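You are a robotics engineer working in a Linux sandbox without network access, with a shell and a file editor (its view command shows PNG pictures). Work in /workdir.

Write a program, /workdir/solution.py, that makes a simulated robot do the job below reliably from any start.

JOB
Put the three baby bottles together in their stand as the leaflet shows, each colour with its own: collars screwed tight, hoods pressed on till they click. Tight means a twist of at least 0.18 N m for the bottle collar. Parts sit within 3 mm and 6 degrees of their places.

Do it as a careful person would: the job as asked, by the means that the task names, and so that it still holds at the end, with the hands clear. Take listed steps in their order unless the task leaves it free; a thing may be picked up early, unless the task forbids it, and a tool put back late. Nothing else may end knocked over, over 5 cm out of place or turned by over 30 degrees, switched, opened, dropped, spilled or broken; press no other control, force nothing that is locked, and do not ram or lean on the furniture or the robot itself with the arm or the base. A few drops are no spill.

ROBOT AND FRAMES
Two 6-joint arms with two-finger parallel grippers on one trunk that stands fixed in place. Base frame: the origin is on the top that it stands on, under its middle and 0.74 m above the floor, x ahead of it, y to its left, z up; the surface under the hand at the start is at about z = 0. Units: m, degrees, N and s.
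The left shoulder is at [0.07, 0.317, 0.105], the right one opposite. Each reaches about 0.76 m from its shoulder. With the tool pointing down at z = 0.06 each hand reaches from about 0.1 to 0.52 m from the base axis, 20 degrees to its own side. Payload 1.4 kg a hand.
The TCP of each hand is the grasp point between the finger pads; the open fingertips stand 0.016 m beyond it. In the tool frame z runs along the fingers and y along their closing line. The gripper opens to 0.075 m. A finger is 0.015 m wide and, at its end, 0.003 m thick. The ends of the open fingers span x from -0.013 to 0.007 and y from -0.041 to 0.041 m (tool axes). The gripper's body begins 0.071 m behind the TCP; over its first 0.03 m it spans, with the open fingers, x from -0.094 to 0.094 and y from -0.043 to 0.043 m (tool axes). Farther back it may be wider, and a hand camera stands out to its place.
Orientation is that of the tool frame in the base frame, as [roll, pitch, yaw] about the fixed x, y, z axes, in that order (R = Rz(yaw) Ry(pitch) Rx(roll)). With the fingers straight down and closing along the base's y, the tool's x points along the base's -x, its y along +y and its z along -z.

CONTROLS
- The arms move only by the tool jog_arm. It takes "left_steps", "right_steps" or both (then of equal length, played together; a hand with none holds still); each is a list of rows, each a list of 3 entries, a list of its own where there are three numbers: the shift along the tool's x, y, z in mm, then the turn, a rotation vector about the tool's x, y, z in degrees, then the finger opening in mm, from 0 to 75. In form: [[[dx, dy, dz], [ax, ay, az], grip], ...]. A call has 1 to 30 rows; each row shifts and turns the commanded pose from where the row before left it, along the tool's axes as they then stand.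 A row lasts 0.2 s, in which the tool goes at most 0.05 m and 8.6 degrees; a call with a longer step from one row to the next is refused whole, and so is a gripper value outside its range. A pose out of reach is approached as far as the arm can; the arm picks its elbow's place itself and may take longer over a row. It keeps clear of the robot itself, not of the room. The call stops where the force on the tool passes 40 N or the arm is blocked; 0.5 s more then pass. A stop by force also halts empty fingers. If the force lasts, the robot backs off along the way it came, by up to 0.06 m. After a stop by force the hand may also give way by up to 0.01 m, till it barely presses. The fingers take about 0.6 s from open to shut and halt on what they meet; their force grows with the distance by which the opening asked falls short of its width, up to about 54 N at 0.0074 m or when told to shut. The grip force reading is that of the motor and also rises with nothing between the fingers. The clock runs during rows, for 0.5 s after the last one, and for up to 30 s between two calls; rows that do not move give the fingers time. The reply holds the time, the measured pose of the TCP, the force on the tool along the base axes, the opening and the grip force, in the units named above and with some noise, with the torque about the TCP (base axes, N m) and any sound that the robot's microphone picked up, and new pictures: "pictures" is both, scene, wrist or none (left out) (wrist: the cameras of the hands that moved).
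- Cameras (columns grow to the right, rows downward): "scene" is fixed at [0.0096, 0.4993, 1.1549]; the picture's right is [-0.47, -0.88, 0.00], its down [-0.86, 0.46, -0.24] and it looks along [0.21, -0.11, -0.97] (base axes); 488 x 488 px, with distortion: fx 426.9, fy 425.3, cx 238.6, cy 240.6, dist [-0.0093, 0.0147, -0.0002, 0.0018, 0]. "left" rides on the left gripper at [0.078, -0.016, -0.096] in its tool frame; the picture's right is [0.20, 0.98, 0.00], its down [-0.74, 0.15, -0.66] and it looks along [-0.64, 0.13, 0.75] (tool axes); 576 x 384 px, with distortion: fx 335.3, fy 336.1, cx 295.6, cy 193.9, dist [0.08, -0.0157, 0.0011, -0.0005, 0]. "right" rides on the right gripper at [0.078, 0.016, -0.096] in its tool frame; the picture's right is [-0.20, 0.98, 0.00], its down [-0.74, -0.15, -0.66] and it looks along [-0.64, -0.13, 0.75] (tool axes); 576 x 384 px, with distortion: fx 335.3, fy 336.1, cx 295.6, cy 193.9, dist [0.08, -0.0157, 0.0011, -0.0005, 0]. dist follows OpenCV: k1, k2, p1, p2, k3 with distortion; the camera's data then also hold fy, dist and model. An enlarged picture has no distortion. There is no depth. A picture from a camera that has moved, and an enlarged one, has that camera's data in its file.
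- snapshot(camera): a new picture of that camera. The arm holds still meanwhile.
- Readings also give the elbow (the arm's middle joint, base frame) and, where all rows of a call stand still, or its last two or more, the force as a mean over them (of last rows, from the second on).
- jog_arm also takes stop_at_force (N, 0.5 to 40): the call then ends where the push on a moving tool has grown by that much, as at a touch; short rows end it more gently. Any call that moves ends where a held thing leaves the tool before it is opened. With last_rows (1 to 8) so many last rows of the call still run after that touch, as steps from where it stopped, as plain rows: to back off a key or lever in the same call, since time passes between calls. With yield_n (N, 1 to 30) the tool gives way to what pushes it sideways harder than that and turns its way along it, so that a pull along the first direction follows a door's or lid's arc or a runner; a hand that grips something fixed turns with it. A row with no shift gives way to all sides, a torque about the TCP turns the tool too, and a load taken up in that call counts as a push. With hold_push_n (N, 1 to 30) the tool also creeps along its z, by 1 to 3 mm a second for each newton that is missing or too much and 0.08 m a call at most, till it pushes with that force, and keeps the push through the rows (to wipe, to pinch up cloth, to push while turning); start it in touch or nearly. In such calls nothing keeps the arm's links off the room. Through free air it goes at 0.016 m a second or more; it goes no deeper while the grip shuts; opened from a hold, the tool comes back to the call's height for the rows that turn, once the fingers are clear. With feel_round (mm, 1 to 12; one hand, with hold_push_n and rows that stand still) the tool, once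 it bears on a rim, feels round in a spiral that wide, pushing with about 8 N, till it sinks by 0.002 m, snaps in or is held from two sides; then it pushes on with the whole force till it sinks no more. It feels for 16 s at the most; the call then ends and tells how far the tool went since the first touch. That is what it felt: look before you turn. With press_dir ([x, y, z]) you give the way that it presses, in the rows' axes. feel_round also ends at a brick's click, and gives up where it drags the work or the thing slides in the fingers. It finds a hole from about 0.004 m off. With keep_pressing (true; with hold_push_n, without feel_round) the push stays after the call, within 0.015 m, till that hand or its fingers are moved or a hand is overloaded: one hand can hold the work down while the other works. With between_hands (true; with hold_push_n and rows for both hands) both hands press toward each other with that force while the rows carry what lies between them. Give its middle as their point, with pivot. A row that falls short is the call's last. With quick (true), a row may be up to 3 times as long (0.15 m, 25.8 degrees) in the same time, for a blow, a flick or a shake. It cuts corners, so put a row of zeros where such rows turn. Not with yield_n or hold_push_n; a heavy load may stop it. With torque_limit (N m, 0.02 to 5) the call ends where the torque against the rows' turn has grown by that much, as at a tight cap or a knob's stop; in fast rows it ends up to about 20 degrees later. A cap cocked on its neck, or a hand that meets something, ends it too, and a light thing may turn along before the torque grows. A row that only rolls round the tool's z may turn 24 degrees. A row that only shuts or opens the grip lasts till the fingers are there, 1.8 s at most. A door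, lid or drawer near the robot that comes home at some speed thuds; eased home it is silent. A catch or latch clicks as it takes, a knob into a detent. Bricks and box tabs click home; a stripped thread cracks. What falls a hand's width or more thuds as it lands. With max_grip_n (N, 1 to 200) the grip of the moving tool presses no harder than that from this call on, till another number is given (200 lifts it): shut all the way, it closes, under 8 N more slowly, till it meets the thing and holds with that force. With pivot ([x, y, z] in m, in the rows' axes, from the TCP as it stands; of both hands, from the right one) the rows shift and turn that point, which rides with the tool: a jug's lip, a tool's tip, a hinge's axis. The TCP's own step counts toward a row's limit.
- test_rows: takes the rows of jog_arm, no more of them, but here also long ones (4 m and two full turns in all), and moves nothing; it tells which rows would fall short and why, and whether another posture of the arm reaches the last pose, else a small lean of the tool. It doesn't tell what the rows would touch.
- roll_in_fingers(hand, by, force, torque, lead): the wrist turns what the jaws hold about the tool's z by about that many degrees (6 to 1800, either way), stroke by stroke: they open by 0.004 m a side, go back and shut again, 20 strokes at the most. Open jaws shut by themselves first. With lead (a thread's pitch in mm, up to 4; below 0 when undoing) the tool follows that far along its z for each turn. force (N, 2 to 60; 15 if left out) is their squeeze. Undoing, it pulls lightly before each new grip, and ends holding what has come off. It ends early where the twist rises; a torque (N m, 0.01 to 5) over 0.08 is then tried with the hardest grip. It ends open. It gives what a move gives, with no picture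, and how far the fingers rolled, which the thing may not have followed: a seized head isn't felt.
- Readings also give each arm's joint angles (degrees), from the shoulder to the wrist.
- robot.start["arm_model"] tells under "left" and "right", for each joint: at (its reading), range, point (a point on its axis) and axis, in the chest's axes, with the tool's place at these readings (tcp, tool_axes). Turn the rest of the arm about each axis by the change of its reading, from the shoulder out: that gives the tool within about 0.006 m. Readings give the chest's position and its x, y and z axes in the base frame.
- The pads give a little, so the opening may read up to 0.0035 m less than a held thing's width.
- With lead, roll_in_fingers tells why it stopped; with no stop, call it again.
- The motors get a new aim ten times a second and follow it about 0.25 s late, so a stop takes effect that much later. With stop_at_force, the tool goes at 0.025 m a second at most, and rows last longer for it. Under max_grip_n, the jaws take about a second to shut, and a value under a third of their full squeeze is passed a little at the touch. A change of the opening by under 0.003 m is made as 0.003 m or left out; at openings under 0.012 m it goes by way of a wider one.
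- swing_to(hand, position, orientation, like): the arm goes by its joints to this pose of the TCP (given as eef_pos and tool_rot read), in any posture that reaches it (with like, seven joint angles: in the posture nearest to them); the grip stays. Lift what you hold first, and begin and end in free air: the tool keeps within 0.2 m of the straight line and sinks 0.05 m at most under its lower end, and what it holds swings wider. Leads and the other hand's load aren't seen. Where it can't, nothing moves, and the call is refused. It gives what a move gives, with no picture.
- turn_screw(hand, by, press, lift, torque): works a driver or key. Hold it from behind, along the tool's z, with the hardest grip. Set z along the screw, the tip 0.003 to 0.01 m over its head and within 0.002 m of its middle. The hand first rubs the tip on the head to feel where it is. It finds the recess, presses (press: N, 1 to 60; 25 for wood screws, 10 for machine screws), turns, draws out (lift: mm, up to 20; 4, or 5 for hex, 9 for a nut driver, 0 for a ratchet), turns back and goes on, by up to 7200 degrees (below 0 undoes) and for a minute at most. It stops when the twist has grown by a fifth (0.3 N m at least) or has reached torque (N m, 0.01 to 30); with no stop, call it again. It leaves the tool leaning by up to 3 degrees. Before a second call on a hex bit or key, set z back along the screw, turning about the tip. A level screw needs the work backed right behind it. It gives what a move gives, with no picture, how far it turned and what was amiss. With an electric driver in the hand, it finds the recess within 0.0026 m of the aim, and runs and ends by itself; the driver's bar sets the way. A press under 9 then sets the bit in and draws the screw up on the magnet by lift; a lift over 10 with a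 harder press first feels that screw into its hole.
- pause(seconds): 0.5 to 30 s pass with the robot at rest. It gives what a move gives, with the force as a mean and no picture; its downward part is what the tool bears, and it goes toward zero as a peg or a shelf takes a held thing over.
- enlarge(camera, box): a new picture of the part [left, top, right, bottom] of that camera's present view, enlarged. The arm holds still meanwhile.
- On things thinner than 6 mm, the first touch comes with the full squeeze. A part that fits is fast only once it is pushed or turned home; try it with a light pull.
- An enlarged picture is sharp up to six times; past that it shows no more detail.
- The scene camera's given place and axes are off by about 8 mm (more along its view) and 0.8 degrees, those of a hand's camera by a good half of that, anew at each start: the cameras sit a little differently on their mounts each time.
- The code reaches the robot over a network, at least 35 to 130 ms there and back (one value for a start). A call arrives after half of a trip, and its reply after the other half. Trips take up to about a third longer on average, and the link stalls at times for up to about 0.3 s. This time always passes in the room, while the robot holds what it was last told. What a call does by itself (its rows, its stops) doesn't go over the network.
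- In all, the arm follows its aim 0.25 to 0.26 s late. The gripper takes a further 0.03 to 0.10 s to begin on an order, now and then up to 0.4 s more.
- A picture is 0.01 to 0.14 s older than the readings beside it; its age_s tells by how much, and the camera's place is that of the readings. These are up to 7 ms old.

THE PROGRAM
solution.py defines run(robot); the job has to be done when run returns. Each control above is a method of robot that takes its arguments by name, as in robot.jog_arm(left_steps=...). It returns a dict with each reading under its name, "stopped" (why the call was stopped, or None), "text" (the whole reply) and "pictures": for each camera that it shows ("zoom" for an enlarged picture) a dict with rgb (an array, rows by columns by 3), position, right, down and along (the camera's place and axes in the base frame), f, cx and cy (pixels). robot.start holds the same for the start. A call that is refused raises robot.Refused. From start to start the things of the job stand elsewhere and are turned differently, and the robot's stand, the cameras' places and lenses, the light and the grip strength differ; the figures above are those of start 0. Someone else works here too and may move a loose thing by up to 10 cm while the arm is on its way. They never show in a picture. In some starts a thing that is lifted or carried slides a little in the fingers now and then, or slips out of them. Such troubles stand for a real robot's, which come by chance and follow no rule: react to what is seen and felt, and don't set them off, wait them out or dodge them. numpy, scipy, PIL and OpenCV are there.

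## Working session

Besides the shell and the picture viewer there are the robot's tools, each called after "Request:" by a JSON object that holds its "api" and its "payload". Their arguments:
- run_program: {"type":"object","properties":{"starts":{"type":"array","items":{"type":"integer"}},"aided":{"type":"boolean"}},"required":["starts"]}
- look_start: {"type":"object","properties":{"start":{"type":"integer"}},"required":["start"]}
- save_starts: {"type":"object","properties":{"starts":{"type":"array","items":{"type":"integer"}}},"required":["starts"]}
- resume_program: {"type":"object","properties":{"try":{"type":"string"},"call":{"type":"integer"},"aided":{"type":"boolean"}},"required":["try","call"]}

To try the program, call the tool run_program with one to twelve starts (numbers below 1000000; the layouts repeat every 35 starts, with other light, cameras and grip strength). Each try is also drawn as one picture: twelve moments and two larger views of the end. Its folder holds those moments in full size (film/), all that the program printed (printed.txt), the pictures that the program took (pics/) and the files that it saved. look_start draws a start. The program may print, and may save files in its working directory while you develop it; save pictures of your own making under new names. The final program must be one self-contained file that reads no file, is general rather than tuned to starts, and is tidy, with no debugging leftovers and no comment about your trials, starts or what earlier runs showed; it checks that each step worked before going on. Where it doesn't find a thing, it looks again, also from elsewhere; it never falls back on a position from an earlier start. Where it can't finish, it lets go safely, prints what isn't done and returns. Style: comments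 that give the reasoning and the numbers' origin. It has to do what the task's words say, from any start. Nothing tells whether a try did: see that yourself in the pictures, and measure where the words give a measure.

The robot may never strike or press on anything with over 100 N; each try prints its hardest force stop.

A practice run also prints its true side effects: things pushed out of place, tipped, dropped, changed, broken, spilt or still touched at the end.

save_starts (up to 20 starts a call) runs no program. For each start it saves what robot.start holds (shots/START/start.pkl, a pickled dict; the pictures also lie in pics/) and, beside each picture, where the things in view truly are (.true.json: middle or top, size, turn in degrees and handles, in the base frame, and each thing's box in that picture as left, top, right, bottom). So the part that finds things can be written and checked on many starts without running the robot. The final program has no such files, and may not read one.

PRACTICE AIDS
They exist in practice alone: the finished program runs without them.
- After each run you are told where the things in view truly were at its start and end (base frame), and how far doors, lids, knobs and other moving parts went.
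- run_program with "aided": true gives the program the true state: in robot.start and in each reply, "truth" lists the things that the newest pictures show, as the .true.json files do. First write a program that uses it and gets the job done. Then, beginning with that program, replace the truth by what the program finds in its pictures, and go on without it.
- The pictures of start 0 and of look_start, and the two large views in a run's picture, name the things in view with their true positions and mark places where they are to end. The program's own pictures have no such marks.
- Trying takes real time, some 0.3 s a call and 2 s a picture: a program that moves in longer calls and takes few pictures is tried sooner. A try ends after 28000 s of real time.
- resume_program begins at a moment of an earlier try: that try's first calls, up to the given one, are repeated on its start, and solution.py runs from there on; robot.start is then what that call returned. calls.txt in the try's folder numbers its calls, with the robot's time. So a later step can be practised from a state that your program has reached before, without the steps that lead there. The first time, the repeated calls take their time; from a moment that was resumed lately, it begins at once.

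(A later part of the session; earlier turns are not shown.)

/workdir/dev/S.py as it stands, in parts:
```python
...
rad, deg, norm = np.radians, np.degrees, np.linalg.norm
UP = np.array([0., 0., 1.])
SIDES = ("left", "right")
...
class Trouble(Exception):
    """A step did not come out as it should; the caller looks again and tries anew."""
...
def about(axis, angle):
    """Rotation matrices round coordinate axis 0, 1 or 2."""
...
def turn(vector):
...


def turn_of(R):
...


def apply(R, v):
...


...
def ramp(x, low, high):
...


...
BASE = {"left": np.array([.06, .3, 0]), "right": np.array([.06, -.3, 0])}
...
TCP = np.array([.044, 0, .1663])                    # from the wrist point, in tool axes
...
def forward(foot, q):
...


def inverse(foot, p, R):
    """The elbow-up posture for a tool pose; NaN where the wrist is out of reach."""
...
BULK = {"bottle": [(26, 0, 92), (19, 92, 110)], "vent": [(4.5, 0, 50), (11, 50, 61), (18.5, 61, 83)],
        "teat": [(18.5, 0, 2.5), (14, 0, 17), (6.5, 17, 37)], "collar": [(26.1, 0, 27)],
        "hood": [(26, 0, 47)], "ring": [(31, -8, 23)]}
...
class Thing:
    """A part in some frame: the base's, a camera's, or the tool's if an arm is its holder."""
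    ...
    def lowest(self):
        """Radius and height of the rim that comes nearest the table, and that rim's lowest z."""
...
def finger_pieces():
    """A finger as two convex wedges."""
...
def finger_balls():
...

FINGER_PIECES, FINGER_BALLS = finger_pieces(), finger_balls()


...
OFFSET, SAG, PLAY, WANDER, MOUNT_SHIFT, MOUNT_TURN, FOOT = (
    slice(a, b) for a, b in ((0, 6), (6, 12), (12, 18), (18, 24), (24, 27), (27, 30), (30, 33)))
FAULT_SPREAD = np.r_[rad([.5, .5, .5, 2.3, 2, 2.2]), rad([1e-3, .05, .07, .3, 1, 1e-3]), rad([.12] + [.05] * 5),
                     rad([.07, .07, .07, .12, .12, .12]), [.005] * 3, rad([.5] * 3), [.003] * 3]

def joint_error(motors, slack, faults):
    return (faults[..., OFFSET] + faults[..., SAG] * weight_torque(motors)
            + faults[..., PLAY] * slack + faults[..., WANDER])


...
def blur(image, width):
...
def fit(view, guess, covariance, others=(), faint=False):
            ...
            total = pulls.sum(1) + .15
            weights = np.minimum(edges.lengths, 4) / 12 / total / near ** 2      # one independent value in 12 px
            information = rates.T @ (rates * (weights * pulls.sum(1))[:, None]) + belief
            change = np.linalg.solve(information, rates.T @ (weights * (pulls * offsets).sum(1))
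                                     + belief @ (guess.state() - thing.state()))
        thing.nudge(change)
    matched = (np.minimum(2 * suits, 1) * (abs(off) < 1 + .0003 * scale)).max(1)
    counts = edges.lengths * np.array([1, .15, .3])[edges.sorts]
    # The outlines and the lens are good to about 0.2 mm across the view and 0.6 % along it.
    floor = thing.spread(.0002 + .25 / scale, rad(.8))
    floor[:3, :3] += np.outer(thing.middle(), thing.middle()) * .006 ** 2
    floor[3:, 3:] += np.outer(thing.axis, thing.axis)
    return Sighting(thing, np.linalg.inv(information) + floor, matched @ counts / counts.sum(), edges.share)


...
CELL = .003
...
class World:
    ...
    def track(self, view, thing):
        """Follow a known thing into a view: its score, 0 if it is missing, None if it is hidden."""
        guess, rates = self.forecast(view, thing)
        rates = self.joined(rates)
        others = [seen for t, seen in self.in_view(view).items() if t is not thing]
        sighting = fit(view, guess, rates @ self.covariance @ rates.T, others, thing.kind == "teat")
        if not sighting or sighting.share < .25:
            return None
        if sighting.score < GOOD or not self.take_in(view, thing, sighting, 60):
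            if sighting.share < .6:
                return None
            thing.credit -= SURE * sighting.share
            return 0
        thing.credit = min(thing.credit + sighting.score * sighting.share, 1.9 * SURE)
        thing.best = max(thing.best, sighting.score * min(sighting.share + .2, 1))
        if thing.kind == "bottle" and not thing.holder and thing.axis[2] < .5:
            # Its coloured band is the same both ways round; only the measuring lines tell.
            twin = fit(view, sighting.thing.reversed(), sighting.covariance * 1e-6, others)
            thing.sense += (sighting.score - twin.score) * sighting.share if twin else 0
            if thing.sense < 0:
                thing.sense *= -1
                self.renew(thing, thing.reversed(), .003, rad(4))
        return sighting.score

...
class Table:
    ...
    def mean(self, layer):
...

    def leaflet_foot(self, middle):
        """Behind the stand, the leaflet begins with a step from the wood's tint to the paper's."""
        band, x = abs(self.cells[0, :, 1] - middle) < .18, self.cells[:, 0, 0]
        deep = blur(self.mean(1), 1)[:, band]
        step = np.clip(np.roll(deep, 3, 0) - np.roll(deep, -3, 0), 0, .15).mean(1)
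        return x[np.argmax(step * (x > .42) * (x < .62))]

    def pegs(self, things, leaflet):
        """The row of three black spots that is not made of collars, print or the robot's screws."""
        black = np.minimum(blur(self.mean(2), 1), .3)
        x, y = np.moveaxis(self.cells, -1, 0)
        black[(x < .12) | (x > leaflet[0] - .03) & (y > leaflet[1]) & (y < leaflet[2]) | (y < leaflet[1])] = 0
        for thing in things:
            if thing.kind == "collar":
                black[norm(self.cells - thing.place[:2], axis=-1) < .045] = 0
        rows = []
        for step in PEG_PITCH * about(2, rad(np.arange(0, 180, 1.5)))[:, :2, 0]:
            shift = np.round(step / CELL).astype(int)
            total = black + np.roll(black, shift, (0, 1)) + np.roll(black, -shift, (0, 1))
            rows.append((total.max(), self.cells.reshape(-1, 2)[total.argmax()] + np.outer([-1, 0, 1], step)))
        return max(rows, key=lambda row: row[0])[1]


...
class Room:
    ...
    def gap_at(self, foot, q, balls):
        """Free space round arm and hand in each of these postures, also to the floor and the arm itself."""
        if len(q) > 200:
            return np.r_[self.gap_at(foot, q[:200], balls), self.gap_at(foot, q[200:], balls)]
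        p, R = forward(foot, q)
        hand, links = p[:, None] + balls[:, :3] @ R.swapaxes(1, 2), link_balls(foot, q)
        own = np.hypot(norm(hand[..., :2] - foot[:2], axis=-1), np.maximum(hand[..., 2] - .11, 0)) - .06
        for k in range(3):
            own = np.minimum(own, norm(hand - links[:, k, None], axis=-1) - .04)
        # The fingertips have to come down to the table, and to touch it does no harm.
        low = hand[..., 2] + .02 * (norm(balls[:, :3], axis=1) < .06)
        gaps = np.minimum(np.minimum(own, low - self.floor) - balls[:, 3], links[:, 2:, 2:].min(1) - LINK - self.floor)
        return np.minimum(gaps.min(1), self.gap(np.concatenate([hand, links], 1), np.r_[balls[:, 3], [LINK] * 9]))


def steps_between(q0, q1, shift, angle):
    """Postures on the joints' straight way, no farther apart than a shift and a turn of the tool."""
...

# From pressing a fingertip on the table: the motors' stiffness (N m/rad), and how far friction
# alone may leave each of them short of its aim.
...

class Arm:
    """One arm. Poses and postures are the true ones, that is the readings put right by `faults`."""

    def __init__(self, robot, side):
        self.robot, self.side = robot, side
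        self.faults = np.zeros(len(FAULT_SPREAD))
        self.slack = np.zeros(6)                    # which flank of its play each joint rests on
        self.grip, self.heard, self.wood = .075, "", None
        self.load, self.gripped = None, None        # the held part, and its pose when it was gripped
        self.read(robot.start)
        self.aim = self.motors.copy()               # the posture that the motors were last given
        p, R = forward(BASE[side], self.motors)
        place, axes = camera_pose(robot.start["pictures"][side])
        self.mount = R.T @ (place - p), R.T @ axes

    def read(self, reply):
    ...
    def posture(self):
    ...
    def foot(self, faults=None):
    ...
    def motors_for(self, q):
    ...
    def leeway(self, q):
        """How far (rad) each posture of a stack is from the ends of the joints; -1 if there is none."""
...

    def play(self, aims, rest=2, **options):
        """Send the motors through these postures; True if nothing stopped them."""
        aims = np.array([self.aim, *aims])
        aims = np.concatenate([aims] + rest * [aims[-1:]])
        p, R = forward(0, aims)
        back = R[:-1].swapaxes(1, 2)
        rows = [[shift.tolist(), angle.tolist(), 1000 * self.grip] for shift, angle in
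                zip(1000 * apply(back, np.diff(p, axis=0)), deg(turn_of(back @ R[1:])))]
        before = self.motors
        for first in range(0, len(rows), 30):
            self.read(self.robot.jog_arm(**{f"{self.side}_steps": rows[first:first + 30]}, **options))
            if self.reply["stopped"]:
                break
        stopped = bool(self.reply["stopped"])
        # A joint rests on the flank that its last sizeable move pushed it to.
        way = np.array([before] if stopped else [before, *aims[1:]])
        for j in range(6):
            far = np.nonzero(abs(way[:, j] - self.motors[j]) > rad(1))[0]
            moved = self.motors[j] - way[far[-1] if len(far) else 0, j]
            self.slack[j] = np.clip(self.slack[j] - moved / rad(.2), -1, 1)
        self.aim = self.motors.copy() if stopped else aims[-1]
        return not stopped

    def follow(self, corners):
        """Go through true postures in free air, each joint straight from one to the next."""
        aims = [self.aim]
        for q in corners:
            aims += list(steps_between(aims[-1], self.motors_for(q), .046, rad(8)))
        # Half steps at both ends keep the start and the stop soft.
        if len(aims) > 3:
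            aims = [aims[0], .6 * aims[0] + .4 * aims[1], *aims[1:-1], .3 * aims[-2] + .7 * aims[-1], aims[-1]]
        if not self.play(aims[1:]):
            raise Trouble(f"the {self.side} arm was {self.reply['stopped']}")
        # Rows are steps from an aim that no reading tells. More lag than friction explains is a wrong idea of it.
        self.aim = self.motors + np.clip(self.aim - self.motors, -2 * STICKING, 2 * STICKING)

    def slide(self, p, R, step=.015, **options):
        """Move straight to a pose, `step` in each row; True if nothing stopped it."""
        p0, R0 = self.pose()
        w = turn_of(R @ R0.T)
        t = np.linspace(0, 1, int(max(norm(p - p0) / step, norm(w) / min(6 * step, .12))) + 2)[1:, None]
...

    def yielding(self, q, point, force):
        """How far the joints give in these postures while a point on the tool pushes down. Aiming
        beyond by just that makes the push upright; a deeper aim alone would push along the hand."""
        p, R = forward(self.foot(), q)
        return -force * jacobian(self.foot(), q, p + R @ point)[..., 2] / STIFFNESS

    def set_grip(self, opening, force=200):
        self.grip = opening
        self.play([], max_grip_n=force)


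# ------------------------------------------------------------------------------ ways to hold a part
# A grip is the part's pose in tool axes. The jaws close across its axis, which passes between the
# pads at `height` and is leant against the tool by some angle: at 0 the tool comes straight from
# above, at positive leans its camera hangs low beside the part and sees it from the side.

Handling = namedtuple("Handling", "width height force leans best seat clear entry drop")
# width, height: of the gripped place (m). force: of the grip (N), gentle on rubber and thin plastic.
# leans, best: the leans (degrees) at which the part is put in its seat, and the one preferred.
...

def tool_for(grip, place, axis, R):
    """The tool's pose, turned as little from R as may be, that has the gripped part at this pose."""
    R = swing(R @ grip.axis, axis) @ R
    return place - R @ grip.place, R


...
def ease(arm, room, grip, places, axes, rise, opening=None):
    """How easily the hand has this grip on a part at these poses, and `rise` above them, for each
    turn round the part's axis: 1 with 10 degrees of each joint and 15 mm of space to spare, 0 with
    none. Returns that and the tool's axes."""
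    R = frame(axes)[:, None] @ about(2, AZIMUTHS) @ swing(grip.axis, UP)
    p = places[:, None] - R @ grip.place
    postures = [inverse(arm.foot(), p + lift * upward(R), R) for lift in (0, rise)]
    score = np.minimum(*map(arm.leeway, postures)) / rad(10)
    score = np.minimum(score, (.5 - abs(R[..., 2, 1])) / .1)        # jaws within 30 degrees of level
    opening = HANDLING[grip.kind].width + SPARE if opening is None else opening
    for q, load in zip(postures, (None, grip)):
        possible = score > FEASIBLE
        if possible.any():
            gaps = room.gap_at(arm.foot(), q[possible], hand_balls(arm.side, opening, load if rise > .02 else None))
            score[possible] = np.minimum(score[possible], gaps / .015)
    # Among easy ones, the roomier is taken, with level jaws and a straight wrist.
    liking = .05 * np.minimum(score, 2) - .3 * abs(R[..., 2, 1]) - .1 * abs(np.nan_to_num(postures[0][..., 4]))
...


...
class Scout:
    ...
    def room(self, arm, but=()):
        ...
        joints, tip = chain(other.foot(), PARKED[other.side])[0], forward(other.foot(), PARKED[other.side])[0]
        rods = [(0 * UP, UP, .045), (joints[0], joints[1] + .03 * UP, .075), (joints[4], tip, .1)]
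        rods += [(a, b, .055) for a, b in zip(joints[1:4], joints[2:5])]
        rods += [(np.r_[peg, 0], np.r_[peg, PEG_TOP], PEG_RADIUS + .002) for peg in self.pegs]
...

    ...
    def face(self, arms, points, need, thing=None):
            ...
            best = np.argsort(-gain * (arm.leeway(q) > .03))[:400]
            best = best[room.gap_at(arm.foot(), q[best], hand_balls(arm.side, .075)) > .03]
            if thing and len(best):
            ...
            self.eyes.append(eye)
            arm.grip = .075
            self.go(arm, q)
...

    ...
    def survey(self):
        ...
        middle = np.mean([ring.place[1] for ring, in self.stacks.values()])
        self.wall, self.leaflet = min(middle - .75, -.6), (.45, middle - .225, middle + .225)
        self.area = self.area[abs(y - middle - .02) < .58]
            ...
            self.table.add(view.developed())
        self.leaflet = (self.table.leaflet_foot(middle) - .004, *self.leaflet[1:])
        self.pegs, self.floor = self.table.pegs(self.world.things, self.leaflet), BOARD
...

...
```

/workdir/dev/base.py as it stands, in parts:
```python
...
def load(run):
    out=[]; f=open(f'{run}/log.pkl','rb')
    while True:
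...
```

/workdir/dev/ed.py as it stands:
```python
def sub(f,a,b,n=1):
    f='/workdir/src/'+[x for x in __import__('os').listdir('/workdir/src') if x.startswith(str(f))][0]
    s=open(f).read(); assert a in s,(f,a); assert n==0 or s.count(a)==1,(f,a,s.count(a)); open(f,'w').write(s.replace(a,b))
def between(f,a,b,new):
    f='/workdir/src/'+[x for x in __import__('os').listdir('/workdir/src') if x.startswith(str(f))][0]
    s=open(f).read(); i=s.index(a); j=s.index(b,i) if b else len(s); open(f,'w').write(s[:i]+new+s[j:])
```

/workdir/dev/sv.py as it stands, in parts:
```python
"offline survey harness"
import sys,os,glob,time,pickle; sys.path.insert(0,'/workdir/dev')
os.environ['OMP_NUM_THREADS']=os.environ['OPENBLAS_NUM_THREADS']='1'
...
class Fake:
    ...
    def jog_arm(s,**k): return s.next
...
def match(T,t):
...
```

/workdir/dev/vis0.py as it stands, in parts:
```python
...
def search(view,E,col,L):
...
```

```bash
cd /workdir; cat > /tmp/c.py <<'E'
import sys,re; sys.path.insert(0,'/workdir/dev')
from sv import *
C=Counter()
for run in glob.glob('runs/01[5-9]_start*')+glob.glob('runs/02*_start*'):
    if not os.path.exists(run+'/log.pkl'): continue
    for n,name,k,d in load(run)[1:]:
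        if name!='jog_arm': continue
        t=' | '.join(l for l in d['text'].split('\n') if not re.match(r'(time_s|left_|right_|chest|truth|\s)',l))
        C[re.sub(r'-?\d[\d.]*','#',t)[:420]]+=1
for k,v in C.most_common(14): print(v,k)
E
python3 /tmp/c.py
```

```text
1563 right joints allow a turn about the tool's z of: [#, #]
1197 left joints allow a turn about the tool's z of: [#, #]
395 left joints allow a turn about the tool's z of: [#, #] | stops so far: #, the hardest at # N
68 right joints allow a turn about the tool's z of: [#, #] | stops so far: #, the hardest at # N
18 right joints allow a turn about the tool's z of: [#, #] | stops so far: #, the hardest at # N | stopped in row # (right hand): the force on the tool passed its limit at # N (the readings are from after the stop); the commanded pose is now the measured one
14 right hand out of reach, approached as far as the arm can: row # (row #: the arm would meet the robot's body; short by # m and # degrees) | right joints allow a turn about the tool's z of: [#, #]
6 right joints allow a turn about the tool's z of: [#, #] | stopped in row # (right hand): the force on the tool changed by as much as was asked; the commanded pose now lies on the row's line, as far along as the tool got
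5 left joints allow a turn about the tool's z of: [#, #] | stopped in row # (left hand): the force on the tool changed by as much as was asked; the commanded pose now lies on the row's line, as far along as the tool got
2 right hand out of reach, approached as far as the arm can: row # (row #: joint # at its end (# is at the shoulder); short by # m and # degrees) | right joints allow a turn about the tool's z of: [#, #]
2 right joints allow a turn about the tool's z of: [#, #] | stopped in row # (right hand): the torque grew by the amount asked; the commanded pose is now the measured one
2 right joints allow a turn about the tool's z of: [#, #] | heard: snap
2 left joints allow a turn about the tool's z of: [#, #] | stopped in row # (left hand): the torque grew by the amount asked; the commanded pose is now the measured one
2 left joints allow a turn about the tool's z of: [#, #] | stops so far: #, the hardest at # N | stopped in row # (left hand): the torque grew by the amount asked; the commanded pose is now the measured one
1 left joints allow a turn about the tool's z of: [#, #] | stopped in row # (left hand): the held thing left the tool; the commanded pose is now the measured one
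```

```bash
cd /workdir; cat > /tmp/c.py <<'E'
import sys,re; sys.path.insert(0,'/workdir/dev')
from sv import *
def pose(d,s): return np.array(d[s+'_eef_pos']),Rotation.from_euler('xyz',rad(d[s+'_tool_rot'])).as_matrix()
for run in glob.glob('runs/01[5-9]_start*')+glob.glob('runs/02*_start*'):
  if not os.path.exists(run+'/log.pkl'): continue
  L=load(run)
  for side in SIDES:
    p,R=pose(L[0][3],side); show=0
    for n,name,k,d in L[1:]:
        if name!='jog_arm' or side+'_steps' not in k: continue
        for sh,an,g in k[side+'_steps']: p=p+R@np.array(sh)/1000; R=R@turn(rad(an))
        pm,Rm=pose(d,side); o='out of reach' in d['text']
        if o: show=3
        if show>0 and n<1200: print(run[5:],side[0],n,'OUT '+re.search(r'short by .*degrees',d['text'])[0] if o else '',(1000*(p-pm)).round(),deg(norm(turn_of(R@Rm.T))).round(1),(d['stopped'] or '')[:10]); show-=1
        if d['stopped']: p,R=pm,Rm
E
python3 /tmp/c.py | head -30
```

```text
019_start5 r 254 OUT short by 0.008 m and 0.0 degrees [  3.   0. -28.] 0.9 
019_start5 r 255  [  4.  -3. -25.] 1.2 
019_start5 r 256  [  4.  -3. -26.] 1.2 
019_start5 r 265 OUT short by 0.008 m and 0.0 degrees [  4.  -0. -56.] 1.0 
019_start5 r 266  [  4.  -3. -56.] 1.1 
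019_start5 r 267  [  2.  -2. -55.] 1.0 
019_start5 r 339 OUT short by 0.008 m and 0.0 degrees [  7.   3. -93.] 1.5 
019_start5 r 340  [  6.  -0. -93.] 1.3 
019_start5 r 341  [  6.  -2. -90.] 1.3 
019_start5 r 352 OUT short by 0.01 m and 0.0 degrees [   9.   -1. -122.] 1.1 
019_start5 r 353  [   8.   -3. -120.] 1.4 
019_start5 r 354  [   8.   -3. -121.] 1.5 
019_start5 r 366 OUT short by 0.008 m and 0.0 degrees [   9.   -1. -151.] 1.5 
019_start5 r 367  [   9.   -3. -149.] 1.8 
019_start5 r 368  [   9.   -2. -149.] 1.7 
019_start5 r 379 OUT short by 0.008 m and 0.0 degrees [  10.   -2. -188.] 1.5 
019_start5 r 380  [  10.   -4. -186.] 2.2 
019_start5 r 381  [   9.   -4. -186.] 2.0 
019_start5 r 385 OUT short by 0.005 m and 4.0 degrees [  20.  -29. -174.] 28.3 
019_start5 r 387  [  73.   21. -155.] 27.4 
019_start5 r 389  [  75.   23. -154.] 27.5 
019_start5 r 390 OUT short by 0.006 m and 0.0 degrees [  75.   23. -180.] 27.6 
019_start5 r 391  [  75.   19. -180.] 27.4 
019_start5 r 392  [  76.   15. -180.] 27.2 
019_start5 r 401 OUT short by 0.007 m and 0.0 degrees [  74.   28. -218.] 27.4 
019_start5 r 402  [  74.   22. -218.] 27.1 
019_start5 r 403  [  75.   19. -218.] 27.1 
019_start5 r 407 OUT short by 0.007 m and 2.0 degrees [  63.  -56. -222.] 30.6 
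019_start5 r 409  [  81.   20. -203.] 31.6 
019_start5 r 411  [  85.   24. -203.] 31.8 
```

```bash
cd /workdir; cat > /tmp/e.py <<'E'
import sys; sys.path.insert(0,'/workdir/dev')
from ed import *
# ---- arm
between(45,'# From pressing a fingertip','class Arm','''# Measured on the joints: their stiffness (N m/rad), how far friction makes each trail its aim
# (a little under the mean, so as never to overdo it), and the most that it is off in free air.
STIFFNESS = np.array([350, 350, 350, 20, 12, 10])
FRICTION = rad([.03, .13, .1, .42, .36, .44])
SLOP = rad([.7, .8, 1, 1.4, 1, 1.1])


''')
sub(45,'''        self.grip, self.heard, self.wood = .075, "", None
        self.load, self.gripped = None, None        # the held part, and its pose when it was gripped
''','''        self.drag = np.zeros(6)                     # which way its motor pulls against friction
        self.grip, self.heard, self.halt, self.wood = OPEN, "", None, None
        self.load, self.gripped = None, None        # the held part, and its pose when it was gripped
        self.goal, self.shunned = None, []          # the posture that it works at, and those that led to trouble
''')
between(45,'    def play(','    def yielding','''    def play(self, aims, rest=2, **options):
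        """Send the motors through these postures; True if nothing stopped them."""
        way, before = [self.aim], self.motors
        for aim in aims:
            if np.isnan(aim).any():
                raise Trouble(f"the {self.side} arm does not reach")
            way += list(steps_between(way[-1], aim, .048, rad(8.3)))
        way = np.array(way + rest * way[-1:])
        p, R = forward(0, way)
        back = R[:-1].swapaxes(1, 2)
        rows = [[shift.tolist(), angle.tolist(), 1000 * self.grip] for shift, angle in
                zip(1000 * apply(back, np.diff(p, axis=0)), deg(turn_of(back @ R[1:])))]
        for first in range(0, len(rows), 30):
            self.read(self.robot.jog_arm(**{f"{self.side}_steps": rows[first:first + 30]}, **options))
            self.halt = self.reply["stopped"] or "out of reach" * ("out of reach" in self.reply["text"])
            if self.halt:
                break
        if "row's line" in self.halt:               # after a touch the aim stays on the way, else it is the posture
            way = np.linspace(way[:-1], way[1:], 16, axis=1).reshape(-1, 6)
            way = way[:1 + norm(forward(0, way)[0] - forward(0, self.motors)[0], axis=1).argmin()]
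        elif self.halt:
            way = self.motors[None]
        for step in np.diff(way, axis=0):
            self.drag = np.clip(self.drag + step / FRICTION, -1, 1)
        self.aim, self.drag = way[-1], self.drag * (len(way) > 1)
        # A joint rests on the flank that its last sizeable move pushed it to.
        way = np.array([before, *way[1:]])
        for j in range(6):
            far = np.nonzero(abs(way[:, j] - self.motors[j]) > SLOP[j])[0]
            moved = self.motors[j] - way[far[-1] if len(far) else 0, j]
            self.slack[j] = np.clip(self.slack[j] - moved / rad(.12), -1, 1)
        return not self.halt

    def expect(self, through):
        if not through:
            raise Trouble(f"the {self.side} arm was {self.halt}")

    def follow(self, corners):
        """Go through true postures in free air, each joint straight from one to the next."""
        aims = [self.aim]
        for q in corners:
            aims += list(steps_between(aims[-1], self.motors_for(q), .046, rad(8)))
        # Half steps at both ends keep the start and the stop soft.
        if len(aims) > 3:
            aims = [aims[0], .6 * aims[0] + .4 * aims[1], *aims[1:-1], .3 * aims[-2] + .7 * aims[-1], aims[-1]]
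        self.expect(self.play(aims[1:]))
        # Rows are steps from an aim that no reading tells. Far more lag than is usual is a wrong idea of it.
        self.aim = self.motors + np.clip(self.aim - self.motors, -2 * SLOP, 2 * SLOP)

    def slide(self, p, R, step=.015, **options):
        """Move straight to a pose, `step` in each row; True if nothing stopped it."""
        now, (p0, R0) = self.posture(), self.pose()
        w = turn_of(R @ R0.T)
        t = np.linspace(0, 1, int(max(norm(p - p0) / step, norm(w) / min(6 * step, .12))) + 2)[1:, None]
        q = inverse(self.foot(), p0 + t * (p - p0), turn(t * w) @ R0)
        if self.leeway(q).min() < -.02:
            raise Trouble(f"the {self.side} arm does not reach")
        # The motors' lag behind their aim is carried along, or the tool would swerve by as much,
        # and a joint that turns back first has to cross its friction and its play.
        lag, sense = self.aim - self.motors_for(now), np.sign(np.diff(q, axis=0, prepend=now[None]))
        crossing = FRICTION * (sense - self.drag) + self.faults[PLAY] * (sense + self.slack)
        lag = lag + t * (np.clip(lag, -SLOP, SLOP) - lag) + crossing * ramp(abs(q - now), rad(.03), rad(.15))
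        return self.play(self.motors_for(q) + lag, **options)

    def settle(self, p, R, within=.0007, tries=4):
        """Slide to a pose again and again, till the readings say that the tool is there."""
        for _ in range(tries):
            now, R_now = self.pose()
            if norm(now - p) < within and norm(turn_of(R_now.T @ R)) < 20 * within:
                break
            self.expect(self.slide(p, R, .012, rest=1))

''')
between(45,'    def set_grip(',None,'''    def set_grip(self, opening, force=200):
        """The jaws may begin late, so this waits till they stand still."""
        self.grip = opening
        self.play([], max_grip_n=force)
        for _ in range(3):
            before = self.opening
            if abs(before - opening) < .002:
                break
            self.play([], rest=1)
            if abs(before - self.opening) < .0003:
                break
''')
sub(17,"FINGER_PIECES, FINGER_BALLS = finger_pieces(), finger_balls()","FINGER_PIECES, FINGER_BALLS = finger_pieces(), finger_balls()\nOPEN = .075")
sub(50,'.075)) > .03','OPEN)) > .03'); sub(50,'arm.grip = .075','arm.grip = OPEN')
# ---- faults
sub(18,'rad([.12] + [.05] * 5)','rad([.05] + [.03] * 5)')
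sub(18,'\n\ndef joint_error','USUAL_PLAY = rad([.11] + [.02] * 5)\n\n\ndef joint_error')
sub(45,'        self.faults = np.zeros(len(FAULT_SPREAD))\n','        self.faults = np.zeros(len(FAULT_SPREAD))\n        self.faults[PLAY] = USUAL_PLAY\n')
# ---- sight
sub(20,'''    # The outlines and the lens are good to about 0.2 mm across the view and 0.6 % along it.
''','''    # The outlines and the lens are good to about 0.2 mm across the view and 0.6 % along it;
    # the width of squeezed rubber tells little of its distance.
''')
sub(20,'* .006 ** 2','* (.006 + .03 * thing.dent.any()) ** 2')
sub(30,'others, thing.kind == "teat")','others, thing.kind == "teat" or bool(thing.holder))')
between(30,'    def leaflet_foot','    def pegs','''    def leaflet(self, middle):
        """The leaflet's foot, 0.42 m long and roughly behind the stand, is a step from the wood's tint
        to the paper's. Returns its x and its least and most y, with room for its being askew."""
        x, y = np.moveaxis(self.cells, -1, 0)
        deep = blur(self.mean(1), 1)
        step = np.clip(np.roll(deep, 4, 0) - np.roll(deep, -4, 0), 0, .15)
        best = np.argmax(cv2.blur(step, (round(.42 / CELL), 3)) * (x > .42) * (x < .62) * (abs(y - middle) < .11))
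        return x.flat[best] - .008, y.flat[best] - .222, y.flat[best] + .222

''')
sub(50,'(.45, middle - .225, middle + .225)','(.45, middle - .31, middle + .31)')
sub(50,'(self.table.leaflet_foot(middle) - .004, *self.leaflet[1:])','self.table.leaflet(middle)')
# ---- own body
sub(40,'np.maximum(hand[..., 2] - .11, 0)) - .06','np.maximum(hand[..., 2] - .095, 0) * 2) - .075')
sub(40,'axis=-1) - .04)','axis=-1) - .05)')
sub(50,'''        rods += [(a, b, .055) for''','''        rods += [(base + [0, -.115, .03], base + [0, .115, .03], .05) for base in BASE.values()]     # their plates
        rods += [(a, b, .055) for''')
sub(50,'rods = [(0 * UP, UP, .045), ','rods = [(0 * UP, UP, .045), (0 * UP, .08 * UP, .07), ')
# ---- holds
between(47,'Handling = ','def tool_for','''Handling = namedtuple("Handling", "heights force leans best seat clear entry drop")
# heights: where it may be gripped (m); the first is the place from which it is put in its seat.
# force: of the grip (N), gentle on rubber and thin plastic.
# leans, best: the leans (degrees) at which the part is put in its seat, and the one preferred.
# seat: its foot's height over the ring's or bottle's. Over that seat: the height at which it clears
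# what stands there, at which it enters its close fit, and at which it is let go (below 0: pushed).
HANDLING = {"bottle": Handling((.068, .045, .016), 20, (10, 60), 18, .001, .036, .022, -.002),
            "vent": Handling((.075, .036), 15, (-70, 70), 35, .0405, .078, .014, .005),
            "teat": Handling((.031,), 12, (10, 50), 25, .1195, .018, .004, 0),
            "collar": Handling((.0135,), 30, (10, 45), 25, .1045, .059, .0175, -.002),
            "hood": Handling((.028,), 20, (10, 50), 25, .118, .046, .007, -.003)}
PADS = np.array([-.002, 0, .007])                   # the middle of the fingers' flat ends
SPARE = .017                                        # the jaws open this much wider than the part
LIFT = .05                                          # parts are neared and lifted over this height
AZIMUTHS = rad(np.arange(0, 360, 10))
FEASIBLE = .15                                      # see `ease`: 1.5 degrees of joint, 2 mm of space


def grip_on(part, lean, height=None, pads=PADS):
    axis = about(1, rad(lean)) @ -UP
    return Thing(part.kind, part.colour, pads - (height or HANDLING[part.kind].heights[0]) * axis, axis)


def lean_of(grip):
    return deg(np.arctan2(-grip.axis[0], -grip.axis[2]))


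def height_of(grip):
    return (PADS - grip.place) @ grip.axis


def width_of(grip):
    bulk = BULK[grip.kind]
    return 2 * next((r for r, _, top in bulk if 1000 * height_of(grip) < top), bulk[-1][0]) / 1000


def lowest_finger(R, opening):
    """How far the fingers reach below the TCP."""
    balls = FINGER_BALLS + [0, opening / 2, 0, 0]
    return (balls[:, 3] + abs(R[..., 2, 1:2]) * balls[:, 1] - R[..., 2, ::2] @ balls[:, :3:2].T).max(-1)


''')
sub(47,'''    opening = HANDLING[grip.kind].width + SPARE if opening is None else opening
''','''    opening = width_of(grip) + SPARE if opening is None else opening
    # Where the fingers would reach below the part they can grip it up to 5 mm higher.
    bottoms = np.array([[Thing(grip.kind, None, *pose).lowest()[2]] for pose in zip(places, axes)])
    score = np.minimum(score, (p[..., 2] - lowest_finger(R, opening) - bottoms + .006) / .006)
''')
sub(47,'''    # Among easy ones''','''    for q in arm.shunned:
        score = np.where(norm(postures[1] - q, axis=-1) < .4, np.minimum(score, (np.minimum(score, 1) + FEASIBLE) / 2), score)
    # Among easy ones''')
sub(40,'''        # The fingertips have to come down to the table, and to touch it does no harm.
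''','''        # The fingertips have to come down to the table; `ease` sees to it that they stay above.
''')
E
python3 /tmp/e.py; grep -n "trim\|\.width\|\.height\b\|STICKING" src/*.py | cut -c1-150
```

```text
src/60_job.py:115:        return -.0075 < arm.opening - HANDLING[kind].width < .004
src/60_job.py:119:        arm.grip = how.width + SPARE
src/60_job.py:131:        arm.trim(p, R, .001, 2)
src/60_job.py:138:        dent = np.sqrt(np.clip(1 - (arm.opening + .0006) / how.width, 0, .35)) * (part.kind == "teat")
src/60_job.py:139:        arm.gripped = Thing(part.kind, part.colour, held.at(how.height) * [1, 0, 1] - how.height * axis, axis, np.array([0, dent, 0]
src/60_job.py:166:        arm.set_grip(HANDLING[part.kind].width + SPARE)
src/60_job.py:178:        arm.trim(p + .012 * UP, R, .0015, 2)
src/60_job.py:200:                arm.trim(*pose(rise), .7 * within)
src/60_job.py:206:            arm.trim(*pose(how.entry + .004))
src/60_job.py:314:            arm.trim(*pose(start), .001, 2)
src/60_job.py:323:            arm.trim(*pose(start), .001, 2)
src/60_job.py:362:        arm.trim(p + .004 * UP, R, .001, 2)
```

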